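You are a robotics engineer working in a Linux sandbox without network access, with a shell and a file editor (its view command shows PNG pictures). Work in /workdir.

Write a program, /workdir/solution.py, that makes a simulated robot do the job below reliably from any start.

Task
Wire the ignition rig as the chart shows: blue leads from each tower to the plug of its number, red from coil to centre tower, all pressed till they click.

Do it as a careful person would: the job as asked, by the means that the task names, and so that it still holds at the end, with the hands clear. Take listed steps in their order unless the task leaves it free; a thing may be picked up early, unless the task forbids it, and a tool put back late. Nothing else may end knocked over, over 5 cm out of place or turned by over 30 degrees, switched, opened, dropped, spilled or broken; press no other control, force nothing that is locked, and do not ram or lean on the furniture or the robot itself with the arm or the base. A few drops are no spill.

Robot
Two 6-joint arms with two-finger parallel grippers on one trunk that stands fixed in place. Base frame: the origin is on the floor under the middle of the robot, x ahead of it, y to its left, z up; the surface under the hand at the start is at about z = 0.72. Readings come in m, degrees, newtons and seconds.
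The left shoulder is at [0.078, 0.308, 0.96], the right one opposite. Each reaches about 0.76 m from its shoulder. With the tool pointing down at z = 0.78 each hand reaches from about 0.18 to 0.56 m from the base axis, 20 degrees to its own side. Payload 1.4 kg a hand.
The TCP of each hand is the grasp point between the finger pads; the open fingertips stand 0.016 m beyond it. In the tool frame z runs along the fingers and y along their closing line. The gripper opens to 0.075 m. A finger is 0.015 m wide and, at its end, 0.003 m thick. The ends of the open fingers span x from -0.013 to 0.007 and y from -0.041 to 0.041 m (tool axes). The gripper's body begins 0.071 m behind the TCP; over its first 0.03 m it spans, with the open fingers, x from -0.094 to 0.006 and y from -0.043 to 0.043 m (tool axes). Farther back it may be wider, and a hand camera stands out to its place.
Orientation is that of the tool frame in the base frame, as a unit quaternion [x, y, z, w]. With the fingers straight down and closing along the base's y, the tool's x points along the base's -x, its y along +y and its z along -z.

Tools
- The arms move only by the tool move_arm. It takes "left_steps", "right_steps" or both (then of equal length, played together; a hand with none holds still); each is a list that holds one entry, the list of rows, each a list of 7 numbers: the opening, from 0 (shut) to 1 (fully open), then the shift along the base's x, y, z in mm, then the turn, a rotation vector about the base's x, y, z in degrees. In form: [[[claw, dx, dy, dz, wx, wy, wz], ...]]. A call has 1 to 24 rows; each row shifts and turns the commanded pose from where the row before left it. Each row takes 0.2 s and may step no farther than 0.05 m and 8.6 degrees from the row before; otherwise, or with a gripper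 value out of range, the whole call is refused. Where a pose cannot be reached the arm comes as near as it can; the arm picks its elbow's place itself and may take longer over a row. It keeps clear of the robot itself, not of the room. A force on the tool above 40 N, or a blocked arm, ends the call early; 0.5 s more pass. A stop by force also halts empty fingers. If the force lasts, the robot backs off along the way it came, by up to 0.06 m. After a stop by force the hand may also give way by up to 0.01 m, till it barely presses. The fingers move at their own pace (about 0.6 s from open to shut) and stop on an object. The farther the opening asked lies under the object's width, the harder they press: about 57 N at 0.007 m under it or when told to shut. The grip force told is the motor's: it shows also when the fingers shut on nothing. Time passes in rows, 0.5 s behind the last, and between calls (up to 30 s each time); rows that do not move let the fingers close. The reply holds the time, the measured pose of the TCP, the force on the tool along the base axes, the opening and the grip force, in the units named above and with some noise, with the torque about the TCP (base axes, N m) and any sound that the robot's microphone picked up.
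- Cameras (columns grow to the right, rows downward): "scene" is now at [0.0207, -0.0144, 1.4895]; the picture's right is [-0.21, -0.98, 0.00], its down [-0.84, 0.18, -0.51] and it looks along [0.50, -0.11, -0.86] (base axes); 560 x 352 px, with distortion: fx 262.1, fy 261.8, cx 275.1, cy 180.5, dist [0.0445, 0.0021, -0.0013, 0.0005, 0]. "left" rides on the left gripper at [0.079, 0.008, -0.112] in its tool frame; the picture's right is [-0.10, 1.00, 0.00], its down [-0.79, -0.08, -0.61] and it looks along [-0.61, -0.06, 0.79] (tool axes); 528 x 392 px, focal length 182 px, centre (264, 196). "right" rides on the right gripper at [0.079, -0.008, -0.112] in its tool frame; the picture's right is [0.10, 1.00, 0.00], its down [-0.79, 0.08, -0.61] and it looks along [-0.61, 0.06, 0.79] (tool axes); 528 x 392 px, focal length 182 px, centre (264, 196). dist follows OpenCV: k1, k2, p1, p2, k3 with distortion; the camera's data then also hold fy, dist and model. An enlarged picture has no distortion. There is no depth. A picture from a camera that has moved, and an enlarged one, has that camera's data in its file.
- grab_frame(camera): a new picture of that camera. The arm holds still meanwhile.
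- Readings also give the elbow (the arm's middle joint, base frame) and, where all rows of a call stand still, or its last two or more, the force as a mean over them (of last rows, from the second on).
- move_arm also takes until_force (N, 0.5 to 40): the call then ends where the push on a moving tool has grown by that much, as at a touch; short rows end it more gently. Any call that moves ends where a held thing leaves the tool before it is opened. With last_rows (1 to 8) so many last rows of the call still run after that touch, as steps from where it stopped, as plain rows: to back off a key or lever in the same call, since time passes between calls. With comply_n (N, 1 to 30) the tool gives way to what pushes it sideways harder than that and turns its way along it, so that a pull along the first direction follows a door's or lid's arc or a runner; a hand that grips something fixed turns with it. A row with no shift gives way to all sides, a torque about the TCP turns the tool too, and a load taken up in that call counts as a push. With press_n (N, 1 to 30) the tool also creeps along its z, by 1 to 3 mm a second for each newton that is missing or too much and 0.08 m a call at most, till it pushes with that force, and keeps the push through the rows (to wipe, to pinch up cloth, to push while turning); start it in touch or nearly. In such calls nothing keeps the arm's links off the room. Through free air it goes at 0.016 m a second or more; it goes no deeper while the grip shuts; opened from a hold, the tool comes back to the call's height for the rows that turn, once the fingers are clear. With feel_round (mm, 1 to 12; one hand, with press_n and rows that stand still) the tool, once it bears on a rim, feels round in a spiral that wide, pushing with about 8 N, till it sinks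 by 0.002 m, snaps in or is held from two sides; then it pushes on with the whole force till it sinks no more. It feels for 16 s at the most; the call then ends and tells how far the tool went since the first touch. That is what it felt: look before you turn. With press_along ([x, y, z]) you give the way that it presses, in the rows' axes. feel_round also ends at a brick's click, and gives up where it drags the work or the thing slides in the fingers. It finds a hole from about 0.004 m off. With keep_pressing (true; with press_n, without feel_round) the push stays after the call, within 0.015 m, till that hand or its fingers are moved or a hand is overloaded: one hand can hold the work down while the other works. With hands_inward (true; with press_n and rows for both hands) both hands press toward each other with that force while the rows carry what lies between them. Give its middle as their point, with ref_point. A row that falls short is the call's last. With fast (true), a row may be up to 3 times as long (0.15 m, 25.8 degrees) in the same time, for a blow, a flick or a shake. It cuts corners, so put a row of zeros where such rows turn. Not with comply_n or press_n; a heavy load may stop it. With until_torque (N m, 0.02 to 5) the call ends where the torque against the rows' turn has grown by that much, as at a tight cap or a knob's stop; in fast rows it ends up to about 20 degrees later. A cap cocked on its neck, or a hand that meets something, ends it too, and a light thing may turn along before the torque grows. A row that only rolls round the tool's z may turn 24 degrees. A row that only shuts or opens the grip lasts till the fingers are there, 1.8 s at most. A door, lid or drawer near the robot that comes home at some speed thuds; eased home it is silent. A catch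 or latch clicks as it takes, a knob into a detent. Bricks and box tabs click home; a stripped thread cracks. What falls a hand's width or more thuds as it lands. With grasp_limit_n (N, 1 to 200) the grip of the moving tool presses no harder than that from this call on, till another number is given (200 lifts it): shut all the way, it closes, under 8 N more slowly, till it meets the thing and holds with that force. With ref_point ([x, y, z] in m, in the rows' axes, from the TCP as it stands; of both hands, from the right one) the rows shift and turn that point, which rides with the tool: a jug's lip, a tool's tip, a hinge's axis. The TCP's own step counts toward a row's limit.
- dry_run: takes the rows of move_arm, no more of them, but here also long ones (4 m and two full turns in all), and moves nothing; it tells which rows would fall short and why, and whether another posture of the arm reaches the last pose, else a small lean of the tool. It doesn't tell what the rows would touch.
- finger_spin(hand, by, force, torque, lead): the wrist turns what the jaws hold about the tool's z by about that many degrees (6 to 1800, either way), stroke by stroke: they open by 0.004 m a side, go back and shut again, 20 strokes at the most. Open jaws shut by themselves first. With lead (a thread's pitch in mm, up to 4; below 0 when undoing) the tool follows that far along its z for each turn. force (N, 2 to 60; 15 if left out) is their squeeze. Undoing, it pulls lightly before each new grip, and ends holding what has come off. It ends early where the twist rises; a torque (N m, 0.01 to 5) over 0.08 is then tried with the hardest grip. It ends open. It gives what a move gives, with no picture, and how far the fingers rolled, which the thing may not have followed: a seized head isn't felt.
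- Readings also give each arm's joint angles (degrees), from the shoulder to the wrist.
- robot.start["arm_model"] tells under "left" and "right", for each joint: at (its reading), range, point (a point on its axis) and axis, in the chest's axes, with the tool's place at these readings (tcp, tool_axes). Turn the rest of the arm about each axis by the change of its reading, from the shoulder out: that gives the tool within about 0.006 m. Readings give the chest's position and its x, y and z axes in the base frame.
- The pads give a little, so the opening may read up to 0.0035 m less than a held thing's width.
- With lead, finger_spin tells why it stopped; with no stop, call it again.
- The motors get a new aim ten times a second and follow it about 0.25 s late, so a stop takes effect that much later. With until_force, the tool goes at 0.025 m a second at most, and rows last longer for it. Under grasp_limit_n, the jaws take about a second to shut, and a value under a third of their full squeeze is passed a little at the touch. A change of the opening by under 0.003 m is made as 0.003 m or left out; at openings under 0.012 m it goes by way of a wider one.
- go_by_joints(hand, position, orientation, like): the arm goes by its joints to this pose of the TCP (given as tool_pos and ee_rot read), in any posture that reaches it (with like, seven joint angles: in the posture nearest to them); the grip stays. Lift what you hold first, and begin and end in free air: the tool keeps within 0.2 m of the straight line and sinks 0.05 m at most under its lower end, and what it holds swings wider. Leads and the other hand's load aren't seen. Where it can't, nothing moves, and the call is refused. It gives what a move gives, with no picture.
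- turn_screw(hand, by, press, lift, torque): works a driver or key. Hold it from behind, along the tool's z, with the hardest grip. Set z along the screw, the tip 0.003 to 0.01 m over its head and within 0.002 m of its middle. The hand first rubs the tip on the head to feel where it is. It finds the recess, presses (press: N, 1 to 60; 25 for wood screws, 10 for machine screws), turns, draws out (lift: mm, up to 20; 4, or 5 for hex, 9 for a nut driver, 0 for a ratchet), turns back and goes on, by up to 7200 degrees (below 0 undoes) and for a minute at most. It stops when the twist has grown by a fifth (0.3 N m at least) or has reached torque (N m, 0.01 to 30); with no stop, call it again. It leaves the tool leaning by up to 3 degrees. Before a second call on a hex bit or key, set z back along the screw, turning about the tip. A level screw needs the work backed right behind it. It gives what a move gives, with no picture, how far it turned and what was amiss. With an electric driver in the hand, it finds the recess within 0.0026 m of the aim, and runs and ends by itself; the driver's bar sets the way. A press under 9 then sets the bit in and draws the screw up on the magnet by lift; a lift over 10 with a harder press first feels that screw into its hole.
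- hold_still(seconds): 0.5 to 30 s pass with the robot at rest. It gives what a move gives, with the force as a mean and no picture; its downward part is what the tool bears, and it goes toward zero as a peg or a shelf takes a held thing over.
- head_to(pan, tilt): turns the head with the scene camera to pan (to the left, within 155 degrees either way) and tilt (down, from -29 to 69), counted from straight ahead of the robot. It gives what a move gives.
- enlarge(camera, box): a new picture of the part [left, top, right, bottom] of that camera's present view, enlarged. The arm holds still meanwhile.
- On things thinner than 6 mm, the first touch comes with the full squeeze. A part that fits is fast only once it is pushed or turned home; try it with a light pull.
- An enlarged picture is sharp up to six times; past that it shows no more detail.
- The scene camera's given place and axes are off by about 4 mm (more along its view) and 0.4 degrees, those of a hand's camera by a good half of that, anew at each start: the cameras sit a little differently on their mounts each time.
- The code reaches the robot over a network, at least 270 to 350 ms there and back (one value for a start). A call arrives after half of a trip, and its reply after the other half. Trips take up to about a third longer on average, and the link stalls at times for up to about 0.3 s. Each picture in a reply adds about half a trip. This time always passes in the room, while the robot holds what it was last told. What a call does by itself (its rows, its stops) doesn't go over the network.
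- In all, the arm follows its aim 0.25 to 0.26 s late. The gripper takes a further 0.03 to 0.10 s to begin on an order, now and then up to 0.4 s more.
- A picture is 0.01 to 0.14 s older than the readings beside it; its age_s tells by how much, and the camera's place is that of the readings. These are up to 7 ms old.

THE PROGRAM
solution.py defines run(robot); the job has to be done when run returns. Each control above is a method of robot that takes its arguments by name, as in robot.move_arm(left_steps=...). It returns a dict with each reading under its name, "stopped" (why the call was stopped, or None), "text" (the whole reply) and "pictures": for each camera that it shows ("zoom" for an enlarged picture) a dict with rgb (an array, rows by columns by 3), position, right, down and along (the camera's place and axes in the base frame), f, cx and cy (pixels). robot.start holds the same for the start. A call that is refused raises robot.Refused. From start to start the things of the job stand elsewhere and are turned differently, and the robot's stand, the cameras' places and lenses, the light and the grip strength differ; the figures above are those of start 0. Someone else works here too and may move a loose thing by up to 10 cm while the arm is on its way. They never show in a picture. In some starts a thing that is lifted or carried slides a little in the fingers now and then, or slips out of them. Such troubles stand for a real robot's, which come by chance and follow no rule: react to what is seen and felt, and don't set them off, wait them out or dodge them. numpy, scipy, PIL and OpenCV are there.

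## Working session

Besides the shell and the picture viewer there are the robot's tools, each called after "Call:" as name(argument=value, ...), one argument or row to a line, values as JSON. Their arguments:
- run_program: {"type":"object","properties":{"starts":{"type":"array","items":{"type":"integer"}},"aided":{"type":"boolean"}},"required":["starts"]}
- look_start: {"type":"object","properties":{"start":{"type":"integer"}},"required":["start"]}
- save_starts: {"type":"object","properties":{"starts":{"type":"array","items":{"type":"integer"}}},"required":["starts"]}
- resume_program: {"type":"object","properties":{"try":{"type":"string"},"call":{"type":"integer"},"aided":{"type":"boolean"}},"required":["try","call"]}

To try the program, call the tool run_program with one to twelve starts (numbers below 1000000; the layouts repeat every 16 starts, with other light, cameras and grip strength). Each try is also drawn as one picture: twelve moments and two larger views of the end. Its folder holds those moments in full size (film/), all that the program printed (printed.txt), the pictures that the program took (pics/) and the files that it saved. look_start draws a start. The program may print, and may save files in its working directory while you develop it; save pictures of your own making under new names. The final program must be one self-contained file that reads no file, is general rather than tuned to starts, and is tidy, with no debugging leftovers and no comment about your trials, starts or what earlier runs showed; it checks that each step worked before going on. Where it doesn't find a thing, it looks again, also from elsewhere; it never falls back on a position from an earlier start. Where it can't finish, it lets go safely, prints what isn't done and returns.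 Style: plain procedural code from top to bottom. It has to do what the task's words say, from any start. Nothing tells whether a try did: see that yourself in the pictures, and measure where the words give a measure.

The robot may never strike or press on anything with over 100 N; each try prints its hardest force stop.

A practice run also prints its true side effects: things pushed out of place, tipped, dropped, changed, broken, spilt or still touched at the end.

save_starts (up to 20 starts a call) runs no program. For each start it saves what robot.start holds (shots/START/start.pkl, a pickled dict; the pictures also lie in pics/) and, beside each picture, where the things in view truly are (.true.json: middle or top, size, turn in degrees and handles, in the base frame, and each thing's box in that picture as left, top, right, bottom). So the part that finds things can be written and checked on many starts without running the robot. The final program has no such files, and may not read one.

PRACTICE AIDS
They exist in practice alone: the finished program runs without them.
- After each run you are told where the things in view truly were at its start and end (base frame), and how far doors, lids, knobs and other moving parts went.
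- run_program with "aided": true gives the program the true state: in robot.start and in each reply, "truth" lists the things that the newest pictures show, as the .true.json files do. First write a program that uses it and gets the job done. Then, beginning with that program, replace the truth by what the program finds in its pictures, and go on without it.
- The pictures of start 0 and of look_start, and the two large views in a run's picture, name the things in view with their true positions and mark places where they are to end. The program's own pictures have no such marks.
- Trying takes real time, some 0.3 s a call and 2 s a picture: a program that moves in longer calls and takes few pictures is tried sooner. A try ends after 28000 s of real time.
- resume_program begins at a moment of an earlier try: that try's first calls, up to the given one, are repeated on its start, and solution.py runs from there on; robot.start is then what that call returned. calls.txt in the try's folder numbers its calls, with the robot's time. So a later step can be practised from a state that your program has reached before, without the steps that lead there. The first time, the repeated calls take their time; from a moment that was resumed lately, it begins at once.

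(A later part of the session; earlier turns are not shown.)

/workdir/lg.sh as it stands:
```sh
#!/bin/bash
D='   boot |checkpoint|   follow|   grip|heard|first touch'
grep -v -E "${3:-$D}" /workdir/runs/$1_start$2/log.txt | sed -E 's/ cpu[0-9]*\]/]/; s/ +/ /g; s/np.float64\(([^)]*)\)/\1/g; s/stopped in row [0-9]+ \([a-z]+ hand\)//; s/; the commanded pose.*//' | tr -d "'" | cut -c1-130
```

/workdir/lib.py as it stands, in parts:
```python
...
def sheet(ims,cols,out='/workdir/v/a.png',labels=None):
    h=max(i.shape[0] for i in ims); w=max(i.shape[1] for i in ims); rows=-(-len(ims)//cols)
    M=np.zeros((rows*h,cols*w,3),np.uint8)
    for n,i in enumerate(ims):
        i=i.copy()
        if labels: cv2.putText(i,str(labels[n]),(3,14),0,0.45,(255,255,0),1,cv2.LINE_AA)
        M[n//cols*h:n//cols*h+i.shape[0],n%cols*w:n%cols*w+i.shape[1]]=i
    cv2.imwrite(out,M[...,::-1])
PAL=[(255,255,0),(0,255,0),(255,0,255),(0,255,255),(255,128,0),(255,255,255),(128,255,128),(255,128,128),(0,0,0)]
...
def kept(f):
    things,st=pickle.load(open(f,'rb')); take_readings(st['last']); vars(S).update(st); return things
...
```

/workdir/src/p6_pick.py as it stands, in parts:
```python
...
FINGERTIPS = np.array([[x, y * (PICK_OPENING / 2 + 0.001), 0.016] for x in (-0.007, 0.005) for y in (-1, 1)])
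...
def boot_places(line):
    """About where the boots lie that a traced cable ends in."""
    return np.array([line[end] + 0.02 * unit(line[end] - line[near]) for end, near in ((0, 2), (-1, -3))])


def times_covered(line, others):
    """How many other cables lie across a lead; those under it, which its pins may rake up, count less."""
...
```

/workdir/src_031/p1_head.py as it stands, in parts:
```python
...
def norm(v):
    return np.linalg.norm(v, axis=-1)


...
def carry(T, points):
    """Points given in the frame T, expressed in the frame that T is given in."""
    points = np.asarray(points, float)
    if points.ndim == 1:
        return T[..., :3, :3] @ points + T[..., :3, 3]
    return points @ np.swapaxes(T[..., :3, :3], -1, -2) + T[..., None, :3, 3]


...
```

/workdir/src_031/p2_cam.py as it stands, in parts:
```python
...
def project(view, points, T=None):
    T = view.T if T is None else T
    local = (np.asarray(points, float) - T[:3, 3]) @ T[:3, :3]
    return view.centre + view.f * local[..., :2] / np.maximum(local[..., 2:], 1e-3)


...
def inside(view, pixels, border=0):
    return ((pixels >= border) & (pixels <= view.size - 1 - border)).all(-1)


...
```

View /workdir/v/a.png

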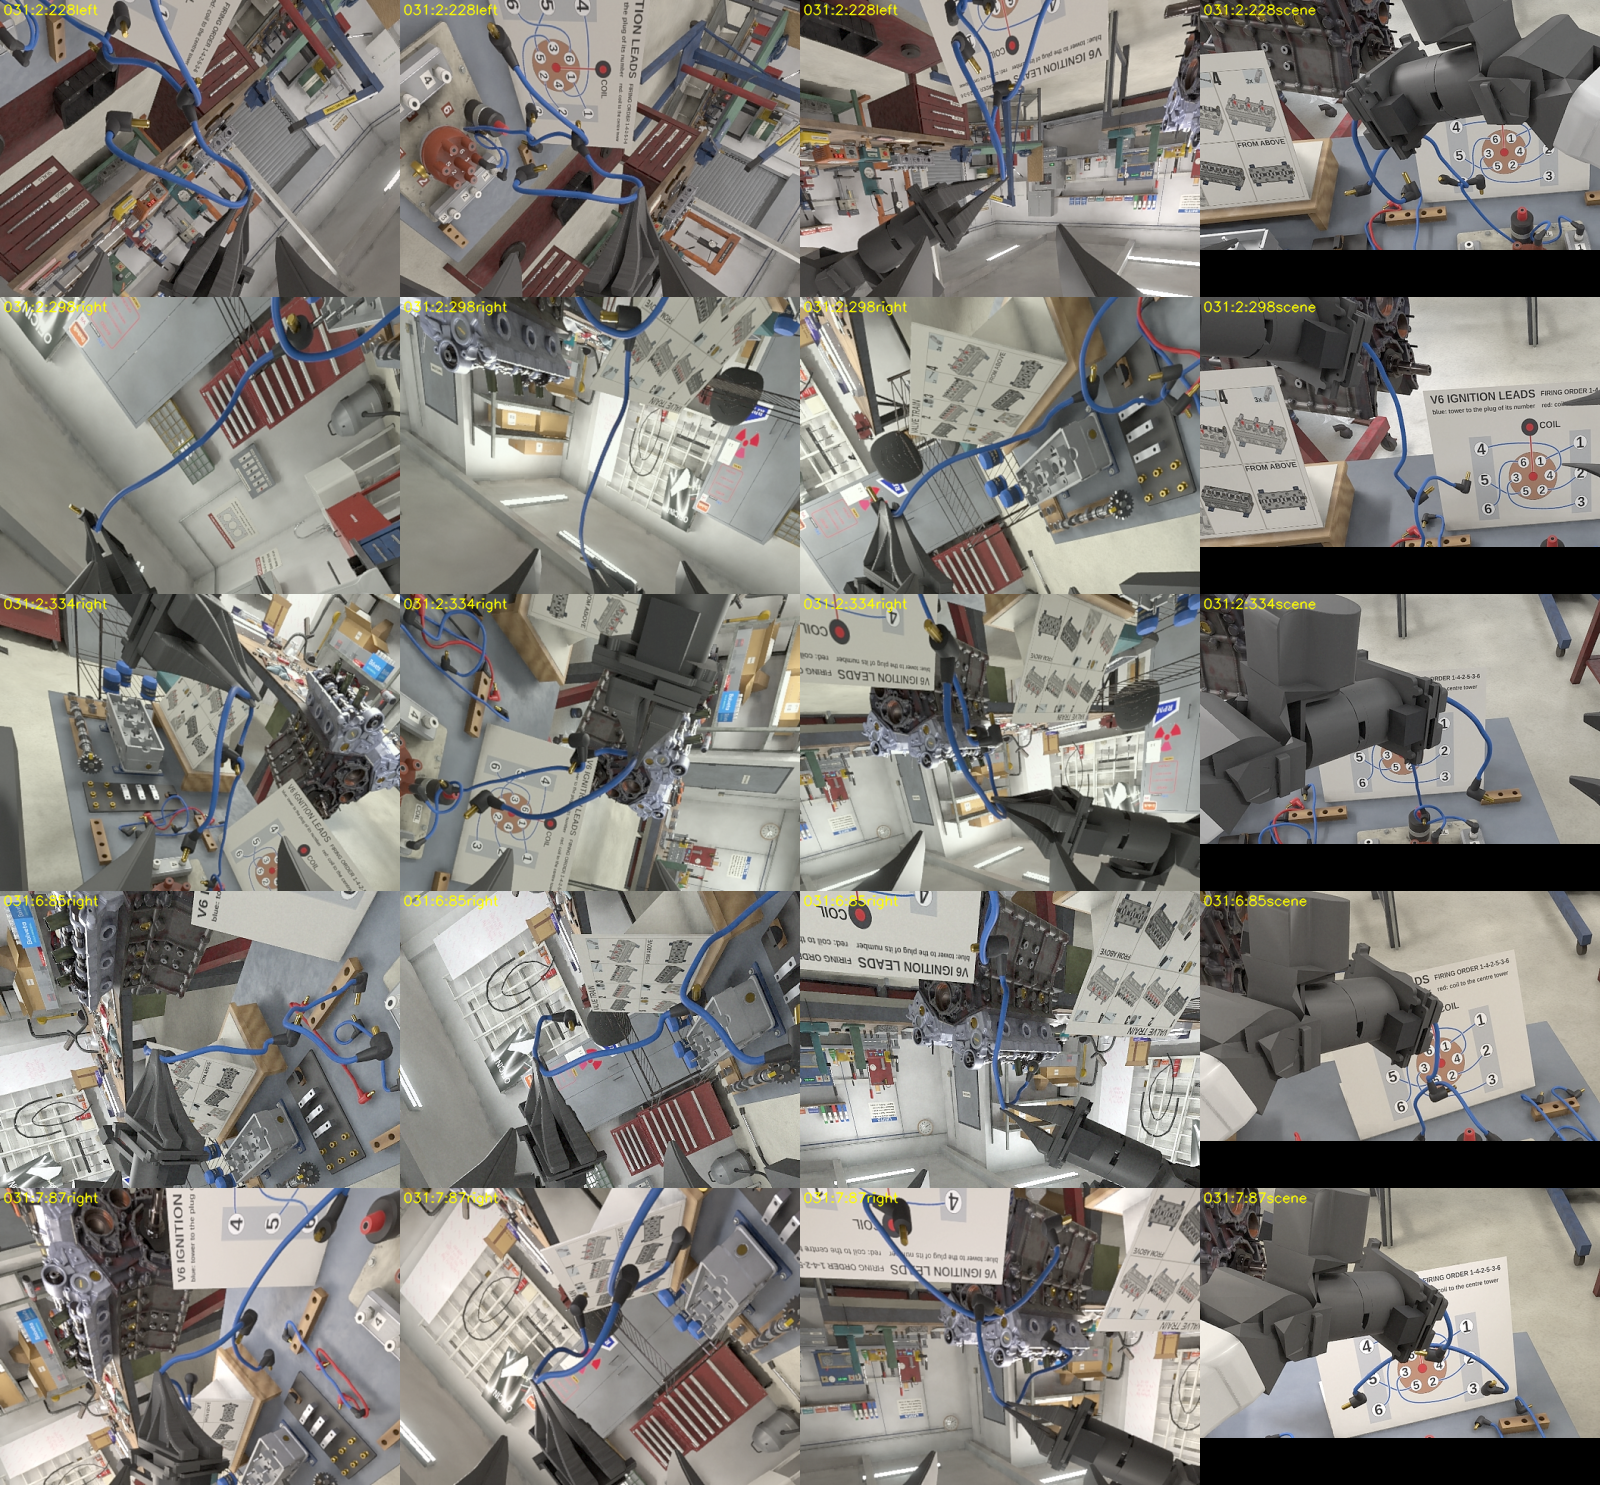

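```bash
cd /workdir && cat > t52.py <<'E'
from lib import *
ims=[];lab=[]
for a in sys.argv[1:]:
    r,s,n=a.split(':')
    f=sorted(f for f in glob.glob(f'runs/{r}_start{s}/keep_*_pick.pkl') if int(f[-13:-9])<=int(n))[-1]
    V,found,options=kept(f)
    T=min(options)[3]
    L=found['blue']+found['red']
    chosen=min(L,key=lambda l:norm(l-T[:3,3]).min())
    v=max(V[1:],key=lambda v:inside(v,project(v,chosen)).mean()*3-v.T[2,2])
    u=project(v,np.vstack([chosen,boot_places(chosen)])); c=(u.min(0)+u.max(0))/2; h=max((u.max(0)-u.min(0)).max()/2+25,110); k=240/h
    M=np.array([[k,0,240-k*c[0]],[0,k,240-k*c[1]]])
    im=cv2.warpAffine(v.rgb,M,(480,480),flags=cv2.INTER_CUBIC); im=(255*(im/255.)**0.7).astype(np.uint8)
    for j,l in enumerate(L):
        p=project(v,l)@M[:,:2].T+M[:,2]
        for i in range(0,len(l),2): cv2.circle(im,tuple(p[i].astype(int)),1,(255,255,0) if l is chosen else PAL[1+j%7],-1)
    for p in project(v,carry(T,FINGERTIPS))@M[:,:2].T+M[:,2]: cv2.circle(im,tuple(p.astype(int)),2,(255,0,0),-1)
    ims.append(im); lab.append(a+' %s'%[(6*len(l),round(float(times_covered(l,[o for o in L if o is not l])),1)) for l in [chosen]+[l for l in L if l is not chosen and len(l)>10]])
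sheet(ims,4,labels=lab)
E
python3 t52.py 031:2:228 031:2:298 031:6:85 031:7:87 031:9:77 031:9:308 031:10:83 031:10:304 031:11:287 031:11:315 031:13:239 031:8:328
```

```text
(no output)
```

View /workdir/v/a.png

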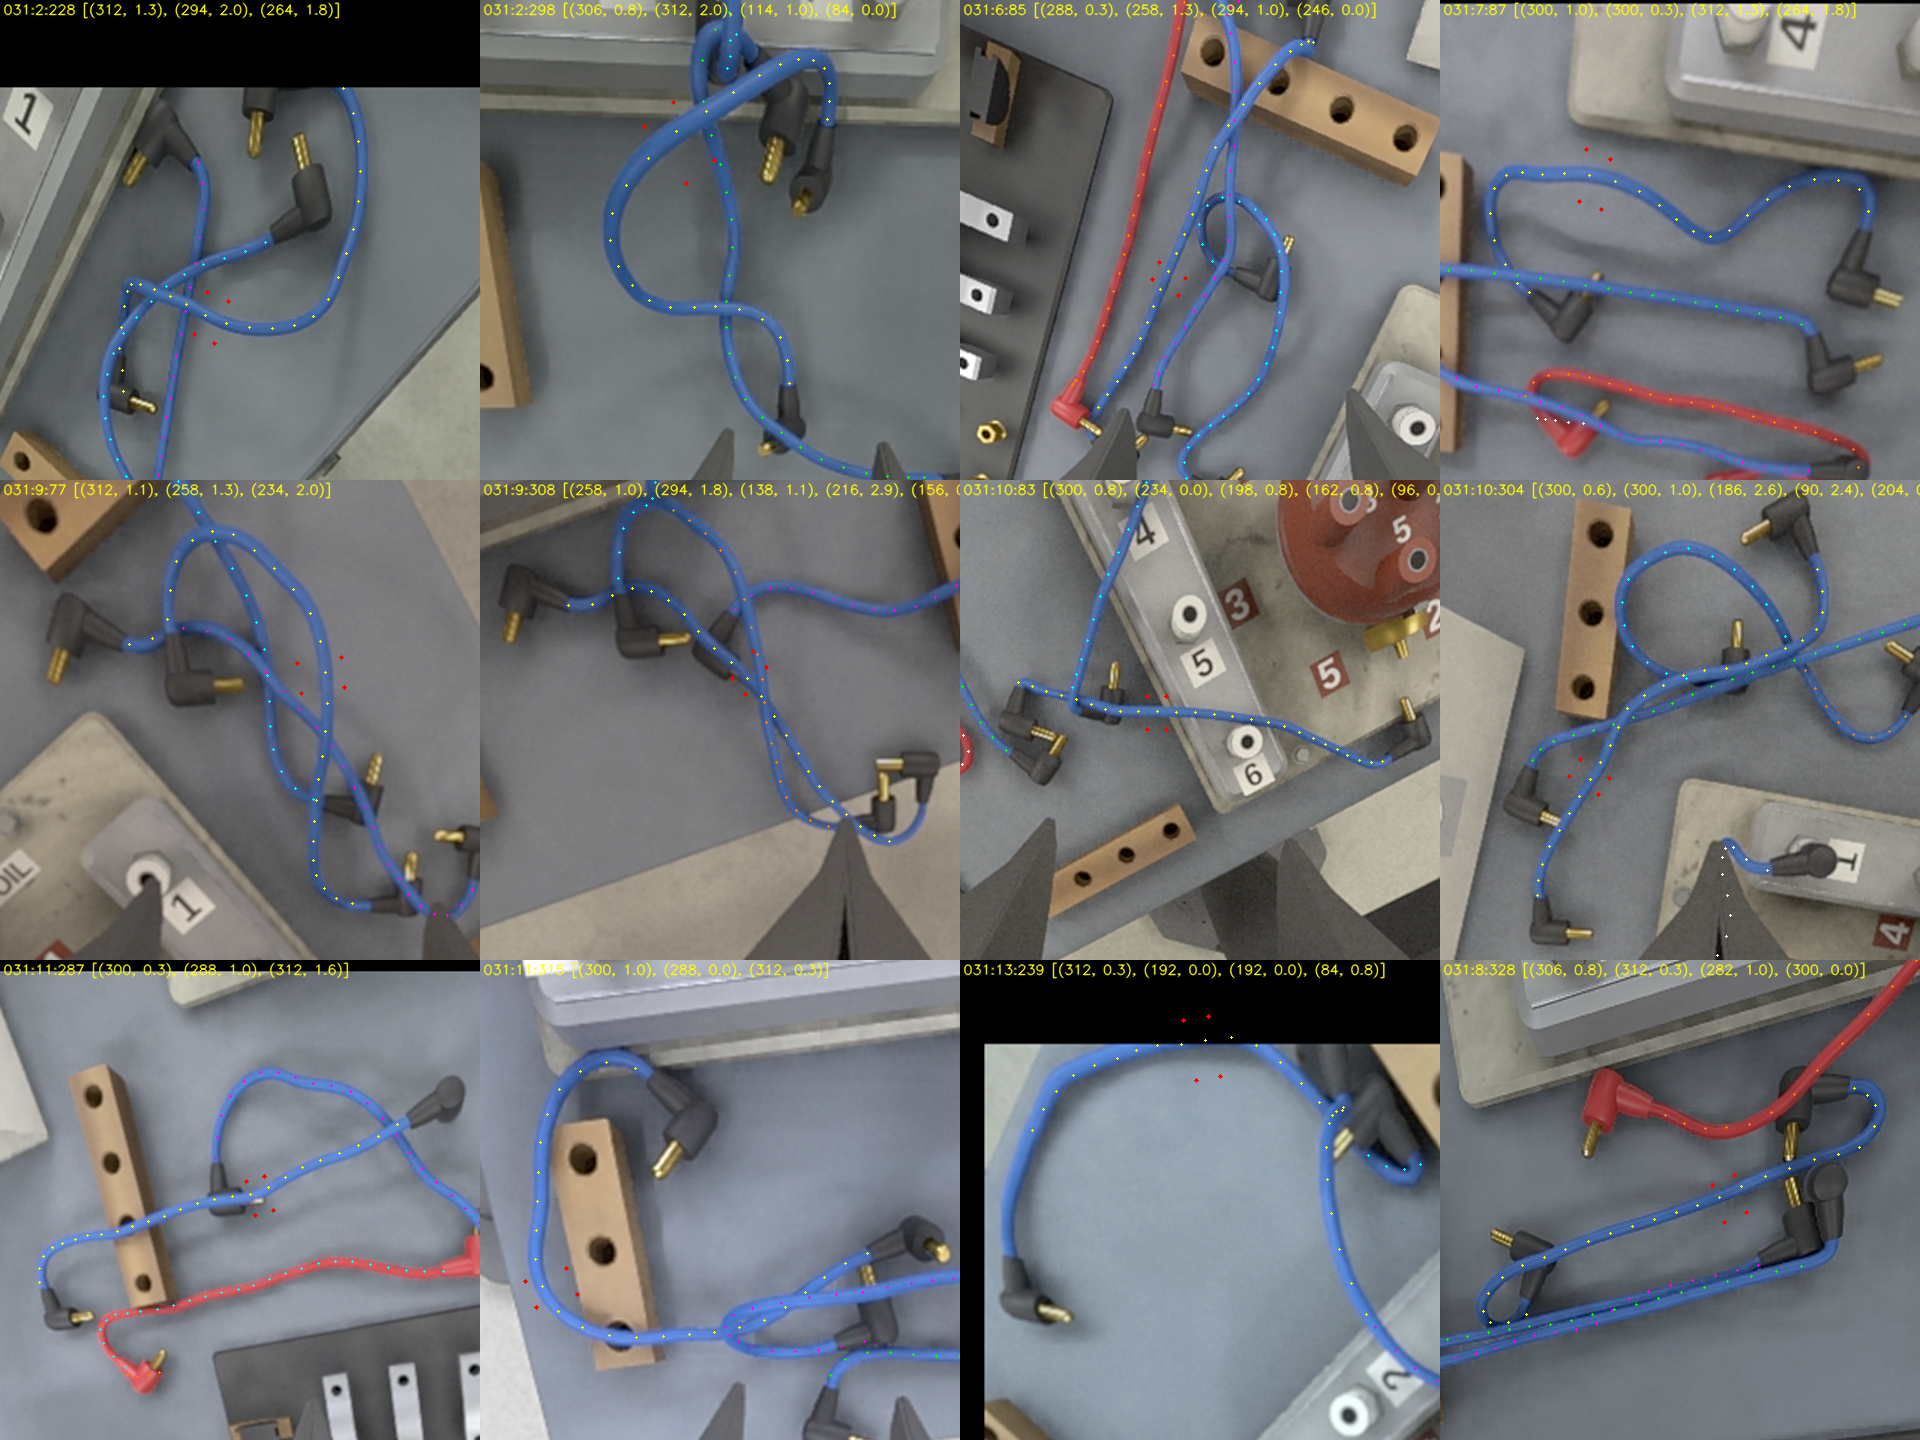

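```bash
cd /workdir && L(){ ./lg.sh 031 $1 '   boot |checkpoint|   follow|first touch' | awk -F'[][ ]' -v a=$2 -v b=$3 '$2>=a && $2<=b' | cut -c1-120; echo; }; L 8 127 158; L 14 136 148; L 14 180 244; L 6 377 394; L 12 177 246
```

```text
[127 271s] grip right [0.62 0.55 0.53] [ 3.7 -0.2 0.2] [ 1. 5. -1.]
[127 271s] plan cost 4.8
[127 271s] take None
[127 271s] waits {left: 0.4, right: 0.4}
[127 271s] seat right plug 1 {left: -140.0, right: -110.0} cost 4.8 [-61. 8. -10.]
[132 280s] grip right [0.75 0.66 0.01] [ 0.4 0.9 -0.6] [-2. -1. -7.]
[133 283s] {the right forearm leant on something, up to 11 N: }
[133 283s] hover [ 2.1 -3.9 9.5] [-5. 32. 9.] q3 146
[134 283s] pin [17.9 44. 53.8] read [16. 33.1 46.7] 0.7 0.83
[135 286s] STOP : the force on the tool passed its limit at 44 N (the readings are fro
[135 286s] {the right forearm leant on something, up to 11 N: }
[135 286s] ENTER False
[136 287s] pull 0 40.4 [ 8. 4. -0.] 0.0097
[139 290s] grip right [0.66] [ 0.2 0.2 -0.2] [ 0. -0. -2.]
[139 290s] seat failed
[139 290s] waits {left: 0.2, right: 0.2}
[139 290s] seat left tower 1 {left: -120.0, right: -50.0} cost 7.9 [-18. -8. 4.]
[139 290s] way 114 0.001
[140 294s] STOP : the force on the tool passed its limit at 40 N (the readings are fro
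[140 294s] seat failed
[140 294s] waits {left: 0.3, right: 0.3}
[140 294s] seat right plug 1 {left: -150.0, right: -80.0} cost 12.0 [-59. 5. -1.]
[144 302s] grip right [0.73 0.09] [ 0. 0.2 -0. ] [-2. 0. -2.]
[147 307s] hover [ 0.2 -4.1 3.7] [-4. 34. 18.] q3 142
[148 307s] pin [17.8 14.1 31.5] read [ 8. 7.6 32.5] 0.12 0.85
[150 310s] pin [ 8.9 24.3 44.5] read [ 9. 19. 38.7] 0.7 0.82
[152 314s] pin [ 7.5 18.5 31.4] read [ 8.9 14.9 27.5] 0.68 0.82
[153 316s] STOP : the force on the tool passed its limit at 40 N (the readings are fro
[153 316s] ENTER False
[154 318s] pull 0 28.0 [-2. 9. 9.] 0.0097
[158 321s] grip right [0.75 0.53] [-0.2 -0.5 0.3] [-2. -0. 3.]
[158 321s] seat failed
[158 321s] regrip [left]

[136 291s] grip right [0.6 0.47 0.34] [ 1.2 0.2 -1.6] [ 2. 3. -5.]
[136 291s] plan cost 4.1
[136 291s] take None
[136 291s] waits {left: 0.3, right: 0.3}
[136 291s] seat left tower 1 {left: -100.0, right: -70.0} cost 4.1 [-52. -0. -1.]
[136 291s] way 198 0.002
[140 304s] grip left [0.59 0.67] [0.3 0.6 0.4] [-8. -1. -2.]
[141 307s] hover [-9. -4.3 -1.5] [ 3. -20. 6.] q3 71
[142 307s] pin [ 12. -51.7 28.5] read [ 13.5 -41.1 26.8] 0.63 0.89
[143 310s] STOP : the arm was blocked
[143 310s] ENTER False
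[144 311s] pull 0 19.8 [-1. -1. 2.] 0.0099
[148 314s] grip left [0.67 0.64] [-0.2 -0.1 -0. ] [-0. 1. -1.]
[148 314s] seat failed
[148 314s] waits {left: 0.6, right: 0.5}
[148 314s] seat left plug 1 {left: -120.0, right: -30.0} cost 7.9 [-44. -2. 3.]
[148 314s] way 114 0.0

[180 375s] seat right tower 1 {left: -120.0, right: -30.0} cost 6.9 [-62. 8. -6.]
[183 377s] grip right [0.64 0.59] [ 0.3 -0.8 0. ] [-10. 2. -2.]
[184 380s] hover [ 0.5 -0.7 -0. ] [ 2. -0. -3.] q3 119
[185 380s] pin [ 3.6 -2.6 25.9] read [ 3. -0. 23.7] 0.68 0.9
[187 382s] pin [-1.2 -1.1 10.8] read [-1.5 -1.2 10. ] 0.67 0.82
[190 388s] land u -4.0 v 0.2 z -3.2 0.44 brass 0.0 [-1.2 -1.5 -5.6] [ 1. -1. 10.]
[190 388s] ENTER True
[191 390s] push 11 [ 2.4 -2.9 -7.8] [-2. 1. 11.]
[192 393s] push 15 [ 2. -3.7 -10.7] [-4. 0. 21.]
[193 396s] push 19 [ 0.6 -4.5 -13. ] [-2. 1. 26.]
[194 398s] push 22 [ -1.2 -5.3 -15.5] [ 1. 1. 28.]
[195 401s] eased False [ -0.3 -2. -13.1] [-2. -1. 9.]
[197 405s] press tower 1 0.6
[202 412s] top unseen [0.2 0.48]
[204 412s] top unseen [0.21 0.48]
[206 412s] top unseen [0.22 0.48]
[208 412s] top unseen [0.2 0.47]
[210 412s] top unseen [0.22 0.51]
[212 412s] top unseen [0.2 0.49]
[214 412s] top unseen [0.19 0.5 ]
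[216 412s] top unseen [0.21 0.48]
[217 421s] seat failed
[221 432s] seated [0.34]
[226 438s] seated [0.55]
[230 442s] seated [0.58]
[233 446s] pull 0 -14.9 [-8. 12. 2.] 0.0099
[234 448s] pull 4 -13.4 [-3. 3. -1.] 0.0099
[235 450s] pull 8 -11.6 [-11. 17. -6.] 0.0099
[236 451s] pull 12 -8.3 [-14. 20. -11.] 0.0099
[237 453s] pull 16 -6.0 [ -2. 1. -15.] 0.0099
[238 455s] pull 20 -2.4 [ -5. 5. -19.] 0.0099
[239 456s] pull 24 1.4 [-10. 14. -24.] 0.0099
[240 458s] {heard: pop}
[240 458s] pull 28 106.7 [ 0. -1. -2.] 0.0099
[242 459s] grip left [0.46] [-1.6 0.5 -1.8] [-28. -4. -6.]
[243 463s] STOP : the held thing left the tool
[243 463s] {heard: thud}
[244 466s] take lost

[377 734s] grip left [0.55 0.54 0.51] [-0. 3. -4.] [ 2. -0. -3.]
[377 734s] plan cost 6.2
[377 734s] take None
[377 734s] waits {left: 0.4, right: 0.2}
[377 734s] seat left tower 2 {left: -110.0, right: -50.0} cost 6.2 [-81. -18. 16.]
[380 745s] grip left [0.59] [-0.4 0.1 -0. ] [ 2. -2. 4.]
[381 748s] hover [ 1.4 0.6 -0.3] [-3. 6. 4.] q3 91
[382 748s] pin [ 3.6 2.7 15.8] read [ 0.3 0.9 18.2] 0.53 0.77
[384 749s] pin [0.1 0.8 8.4] read [0.1 0.6 8.5] 0.51 0.79
[387 755s] land u -13.8 v 0.1 z -5.6 0.15 brass 0.0 [-0.6 1.6 -5.6] [ 2. -2. 7.]
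[387 755s] ENTER True
[388 757s] push 11 [-0.7 -0.6 -3.4] [ 2. -2. 13.]
[389 760s] push 15 [ -2.9 -0.7 -13.7] [ 8. -7. 14.]
[390 763s] push 19 [ -3.2 -1.3 -17.5] [ 2. -0. 21.]
[391 765s] STOP : the arm was blocked
[391 765s] push 22 [-0.1 -2.6 -7.2] [ 1. -1. 6.]
[392 766s] eased False [ -0.4 -2. -10.2] [ 1. -1. -0.]
[394 769s] press tower 2 2.8

[177 376s] seat right plug 1 {left: -100.0, right: -40.0} cost 6.0 [-81. -3. -0.]
[180 379s] grip right [0.79 0.61] [-0.5 -0.4 0.1] [ 7. -0. 2.]
[180 379s] seat right plug 1 {left: -100.0, right: -30.0} cost 8.1 [-88. -1. -1.]
[183 383s] grip right [0.79 0.54] [ 0.2 -0. -0.1] [ 1. -0. 2.]
[184 385s] hover [-0.3 -0.5 -0.8] [-4. 1. 4.] q3 110
[185 385s] pin [ 2.8 1.5 20.3] read [ 1. -0.1 21.2] 0.55 0.79
[187 387s] pin [2.3 1.5 7.7] read [-1.3 -1.1 8.4] 0.5 0.79
[189 389s] pin [-0.7 1.2 5. ] read [-1.5 0.5 5.4] 0.5 0.79
[192 394s] land u -10.9 v -0.5 z -2.9 0.35 brass 0.0 [-0.8 -0.8 -3.2] [-1. 1. 9.]
[192 394s] ENTER True
[193 396s] push 11 [ 0.1 -0.2 -1. ] [-2. -0. 15.]
[194 399s] push 15 [ 0.4 -0.9 -1.4] [-0. 1. 14.]
[195 402s] push 19 [ 0.5 -1.4 -2.2] [ 2. 0. 18.]
[196 404s] push 22 [ 0.6 -1.6 -3.8] [-1. 1. 26.]
[197 406s] eased False [ 0.3 -2.8 -3. ] [2. 2. 2.]
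[198 407s] pull 0 -0.9 [2. 1. 0.] 0.0101
[202 410s] grip right [0.77 0.56] [-0.4 0.2 0.7] [0. 2. 1.]
[203 412s] hover [ 0.6 0.8 -0.5] [-4. 0. 4.] q3 109
[204 412s] pin [ 1.9 -1.9 24.7] read [ 0.3 -0.9 25.4] 0.58 0.82
[206 414s] pin [2.3 1. 7.6] read [-0.4 -0.6 8. ] 0.49 0.77
[208 416s] pin [0.4 3. 5. ] read [-1.1 0.5 5.5] 0.5 0.77
[210 418s] pin [-5.5 0.1 3.4] read [-3.2 0. 3.7] 0.48 0.77
[212 419s] pin [1.6 0. 6. ] read [-0.2 -1.3 6.5] 0.49 0.78
[215 425s] land u -8.9 v -0.8 z -3.0 0.38 brass 0.0 [ 0.4 -1.2 -2.9] [-3. 1. 4.]
[215 425s] ENTER True
[216 426s] push 11 [ 0.2 -0.5 -0.9] [ 3. -0. 5.]
[217 429s] push 15 [ 0.5 -0.7 -1.5] [ 4. 0. 10.]
[218 432s] push 19 [ 0.2 -1.2 -2.6] [ 2. 2. 18.]
[219 435s] push 22 [ 0.5 -0.8 -3.3] [ 2. 0. 20.]
[220 436s] eased False [ 1.5 -2.3 -2.6] [-2. 1. 3.]
[221 438s] pull 0 -0.1 [-4. 1. 5.] 0.0101
[225 441s] grip right [0.79 0.57] [ 0.3 -0.1 0.1] [-0. -0. -0.]
[225 441s] seat failed
[225 441s] seat right plug 1 {left: -100.0, right: -30.0} cost 16.9 [-89. -0. -5.]
[228 443s] grip right [0.76 0.55] [ 0.1 -0.1 -0.2] [-0. -0. 0.]
[230 446s] hover [ 0. 0.1 -0.1] [-4. 1. 5.] q3 109
[231 446s] pin [ 4.1 -0.1 20.2] read [ 1.4 -0.3 20.9] 0.58 0.79
[233 448s] pin [1.2 2.5 7.8] read [-0.6 -0.5 8.6] 0.5 0.78
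[235 450s] pin [1.2 1.8 5.1] read [-0. 0.1 5.6] 0.52 0.76
[238 455s] land u -54.4 v 1.7 z -10.3 0.28 brass 0.0 [ -3.9 -0.5 -10.3] [-4. 0. 6.]
[238 455s] ENTER True
[239 457s] push 11 [ 0. -0.5 -8. ] [ 0. -0. 5.]
[240 460s] push 15 [ 0.2 -1.2 -9.4] [ 2. -0. 14.]
[241 462s] push 19 [ 0.4 -2.3 -10.6] [ 2. 0. 18.]
[242 465s] push 22 [ -0.2 -2. -11.5] [ 0. 1. 21.]
[243 467s] eased False [ -3.6 -2.6 -18.1] [2. 0. 2.]
[245 471s] press plug 1 1.4
[246 472s] caught 0.0048
```

```bash
cd /workdir && wc -l src/*.py
```

```text
    80 src/base.py
    56 src/dev_tail.py
    15 src/e1.py
    19 src/e10.py
    33 src/e11.py
    11 src/e12.py
    21 src/e13.py
     2 src/e14.py
    28 src/e15.py
    22 src/e16.py
    82 src/e17.py
    31 src/e2.py
    22 src/e3.py
    35 src/e4.py
    33 src/e5.py
    15 src/e6.py
    22 src/e7.py
    51 src/e8.py
    39 src/e9.py
   274 src/p1_head.py
   298 src/p2_cam.py
   241 src/p3_move.py
   219 src/p4_see.py
   220 src/p5_trace.py
   146 src/p6_pick.py
   138 src/p7_plan.py
   326 src/p8_air.py
   315 src/p9_seat.py
   156 src/p9_wire.py
  2950 total
```

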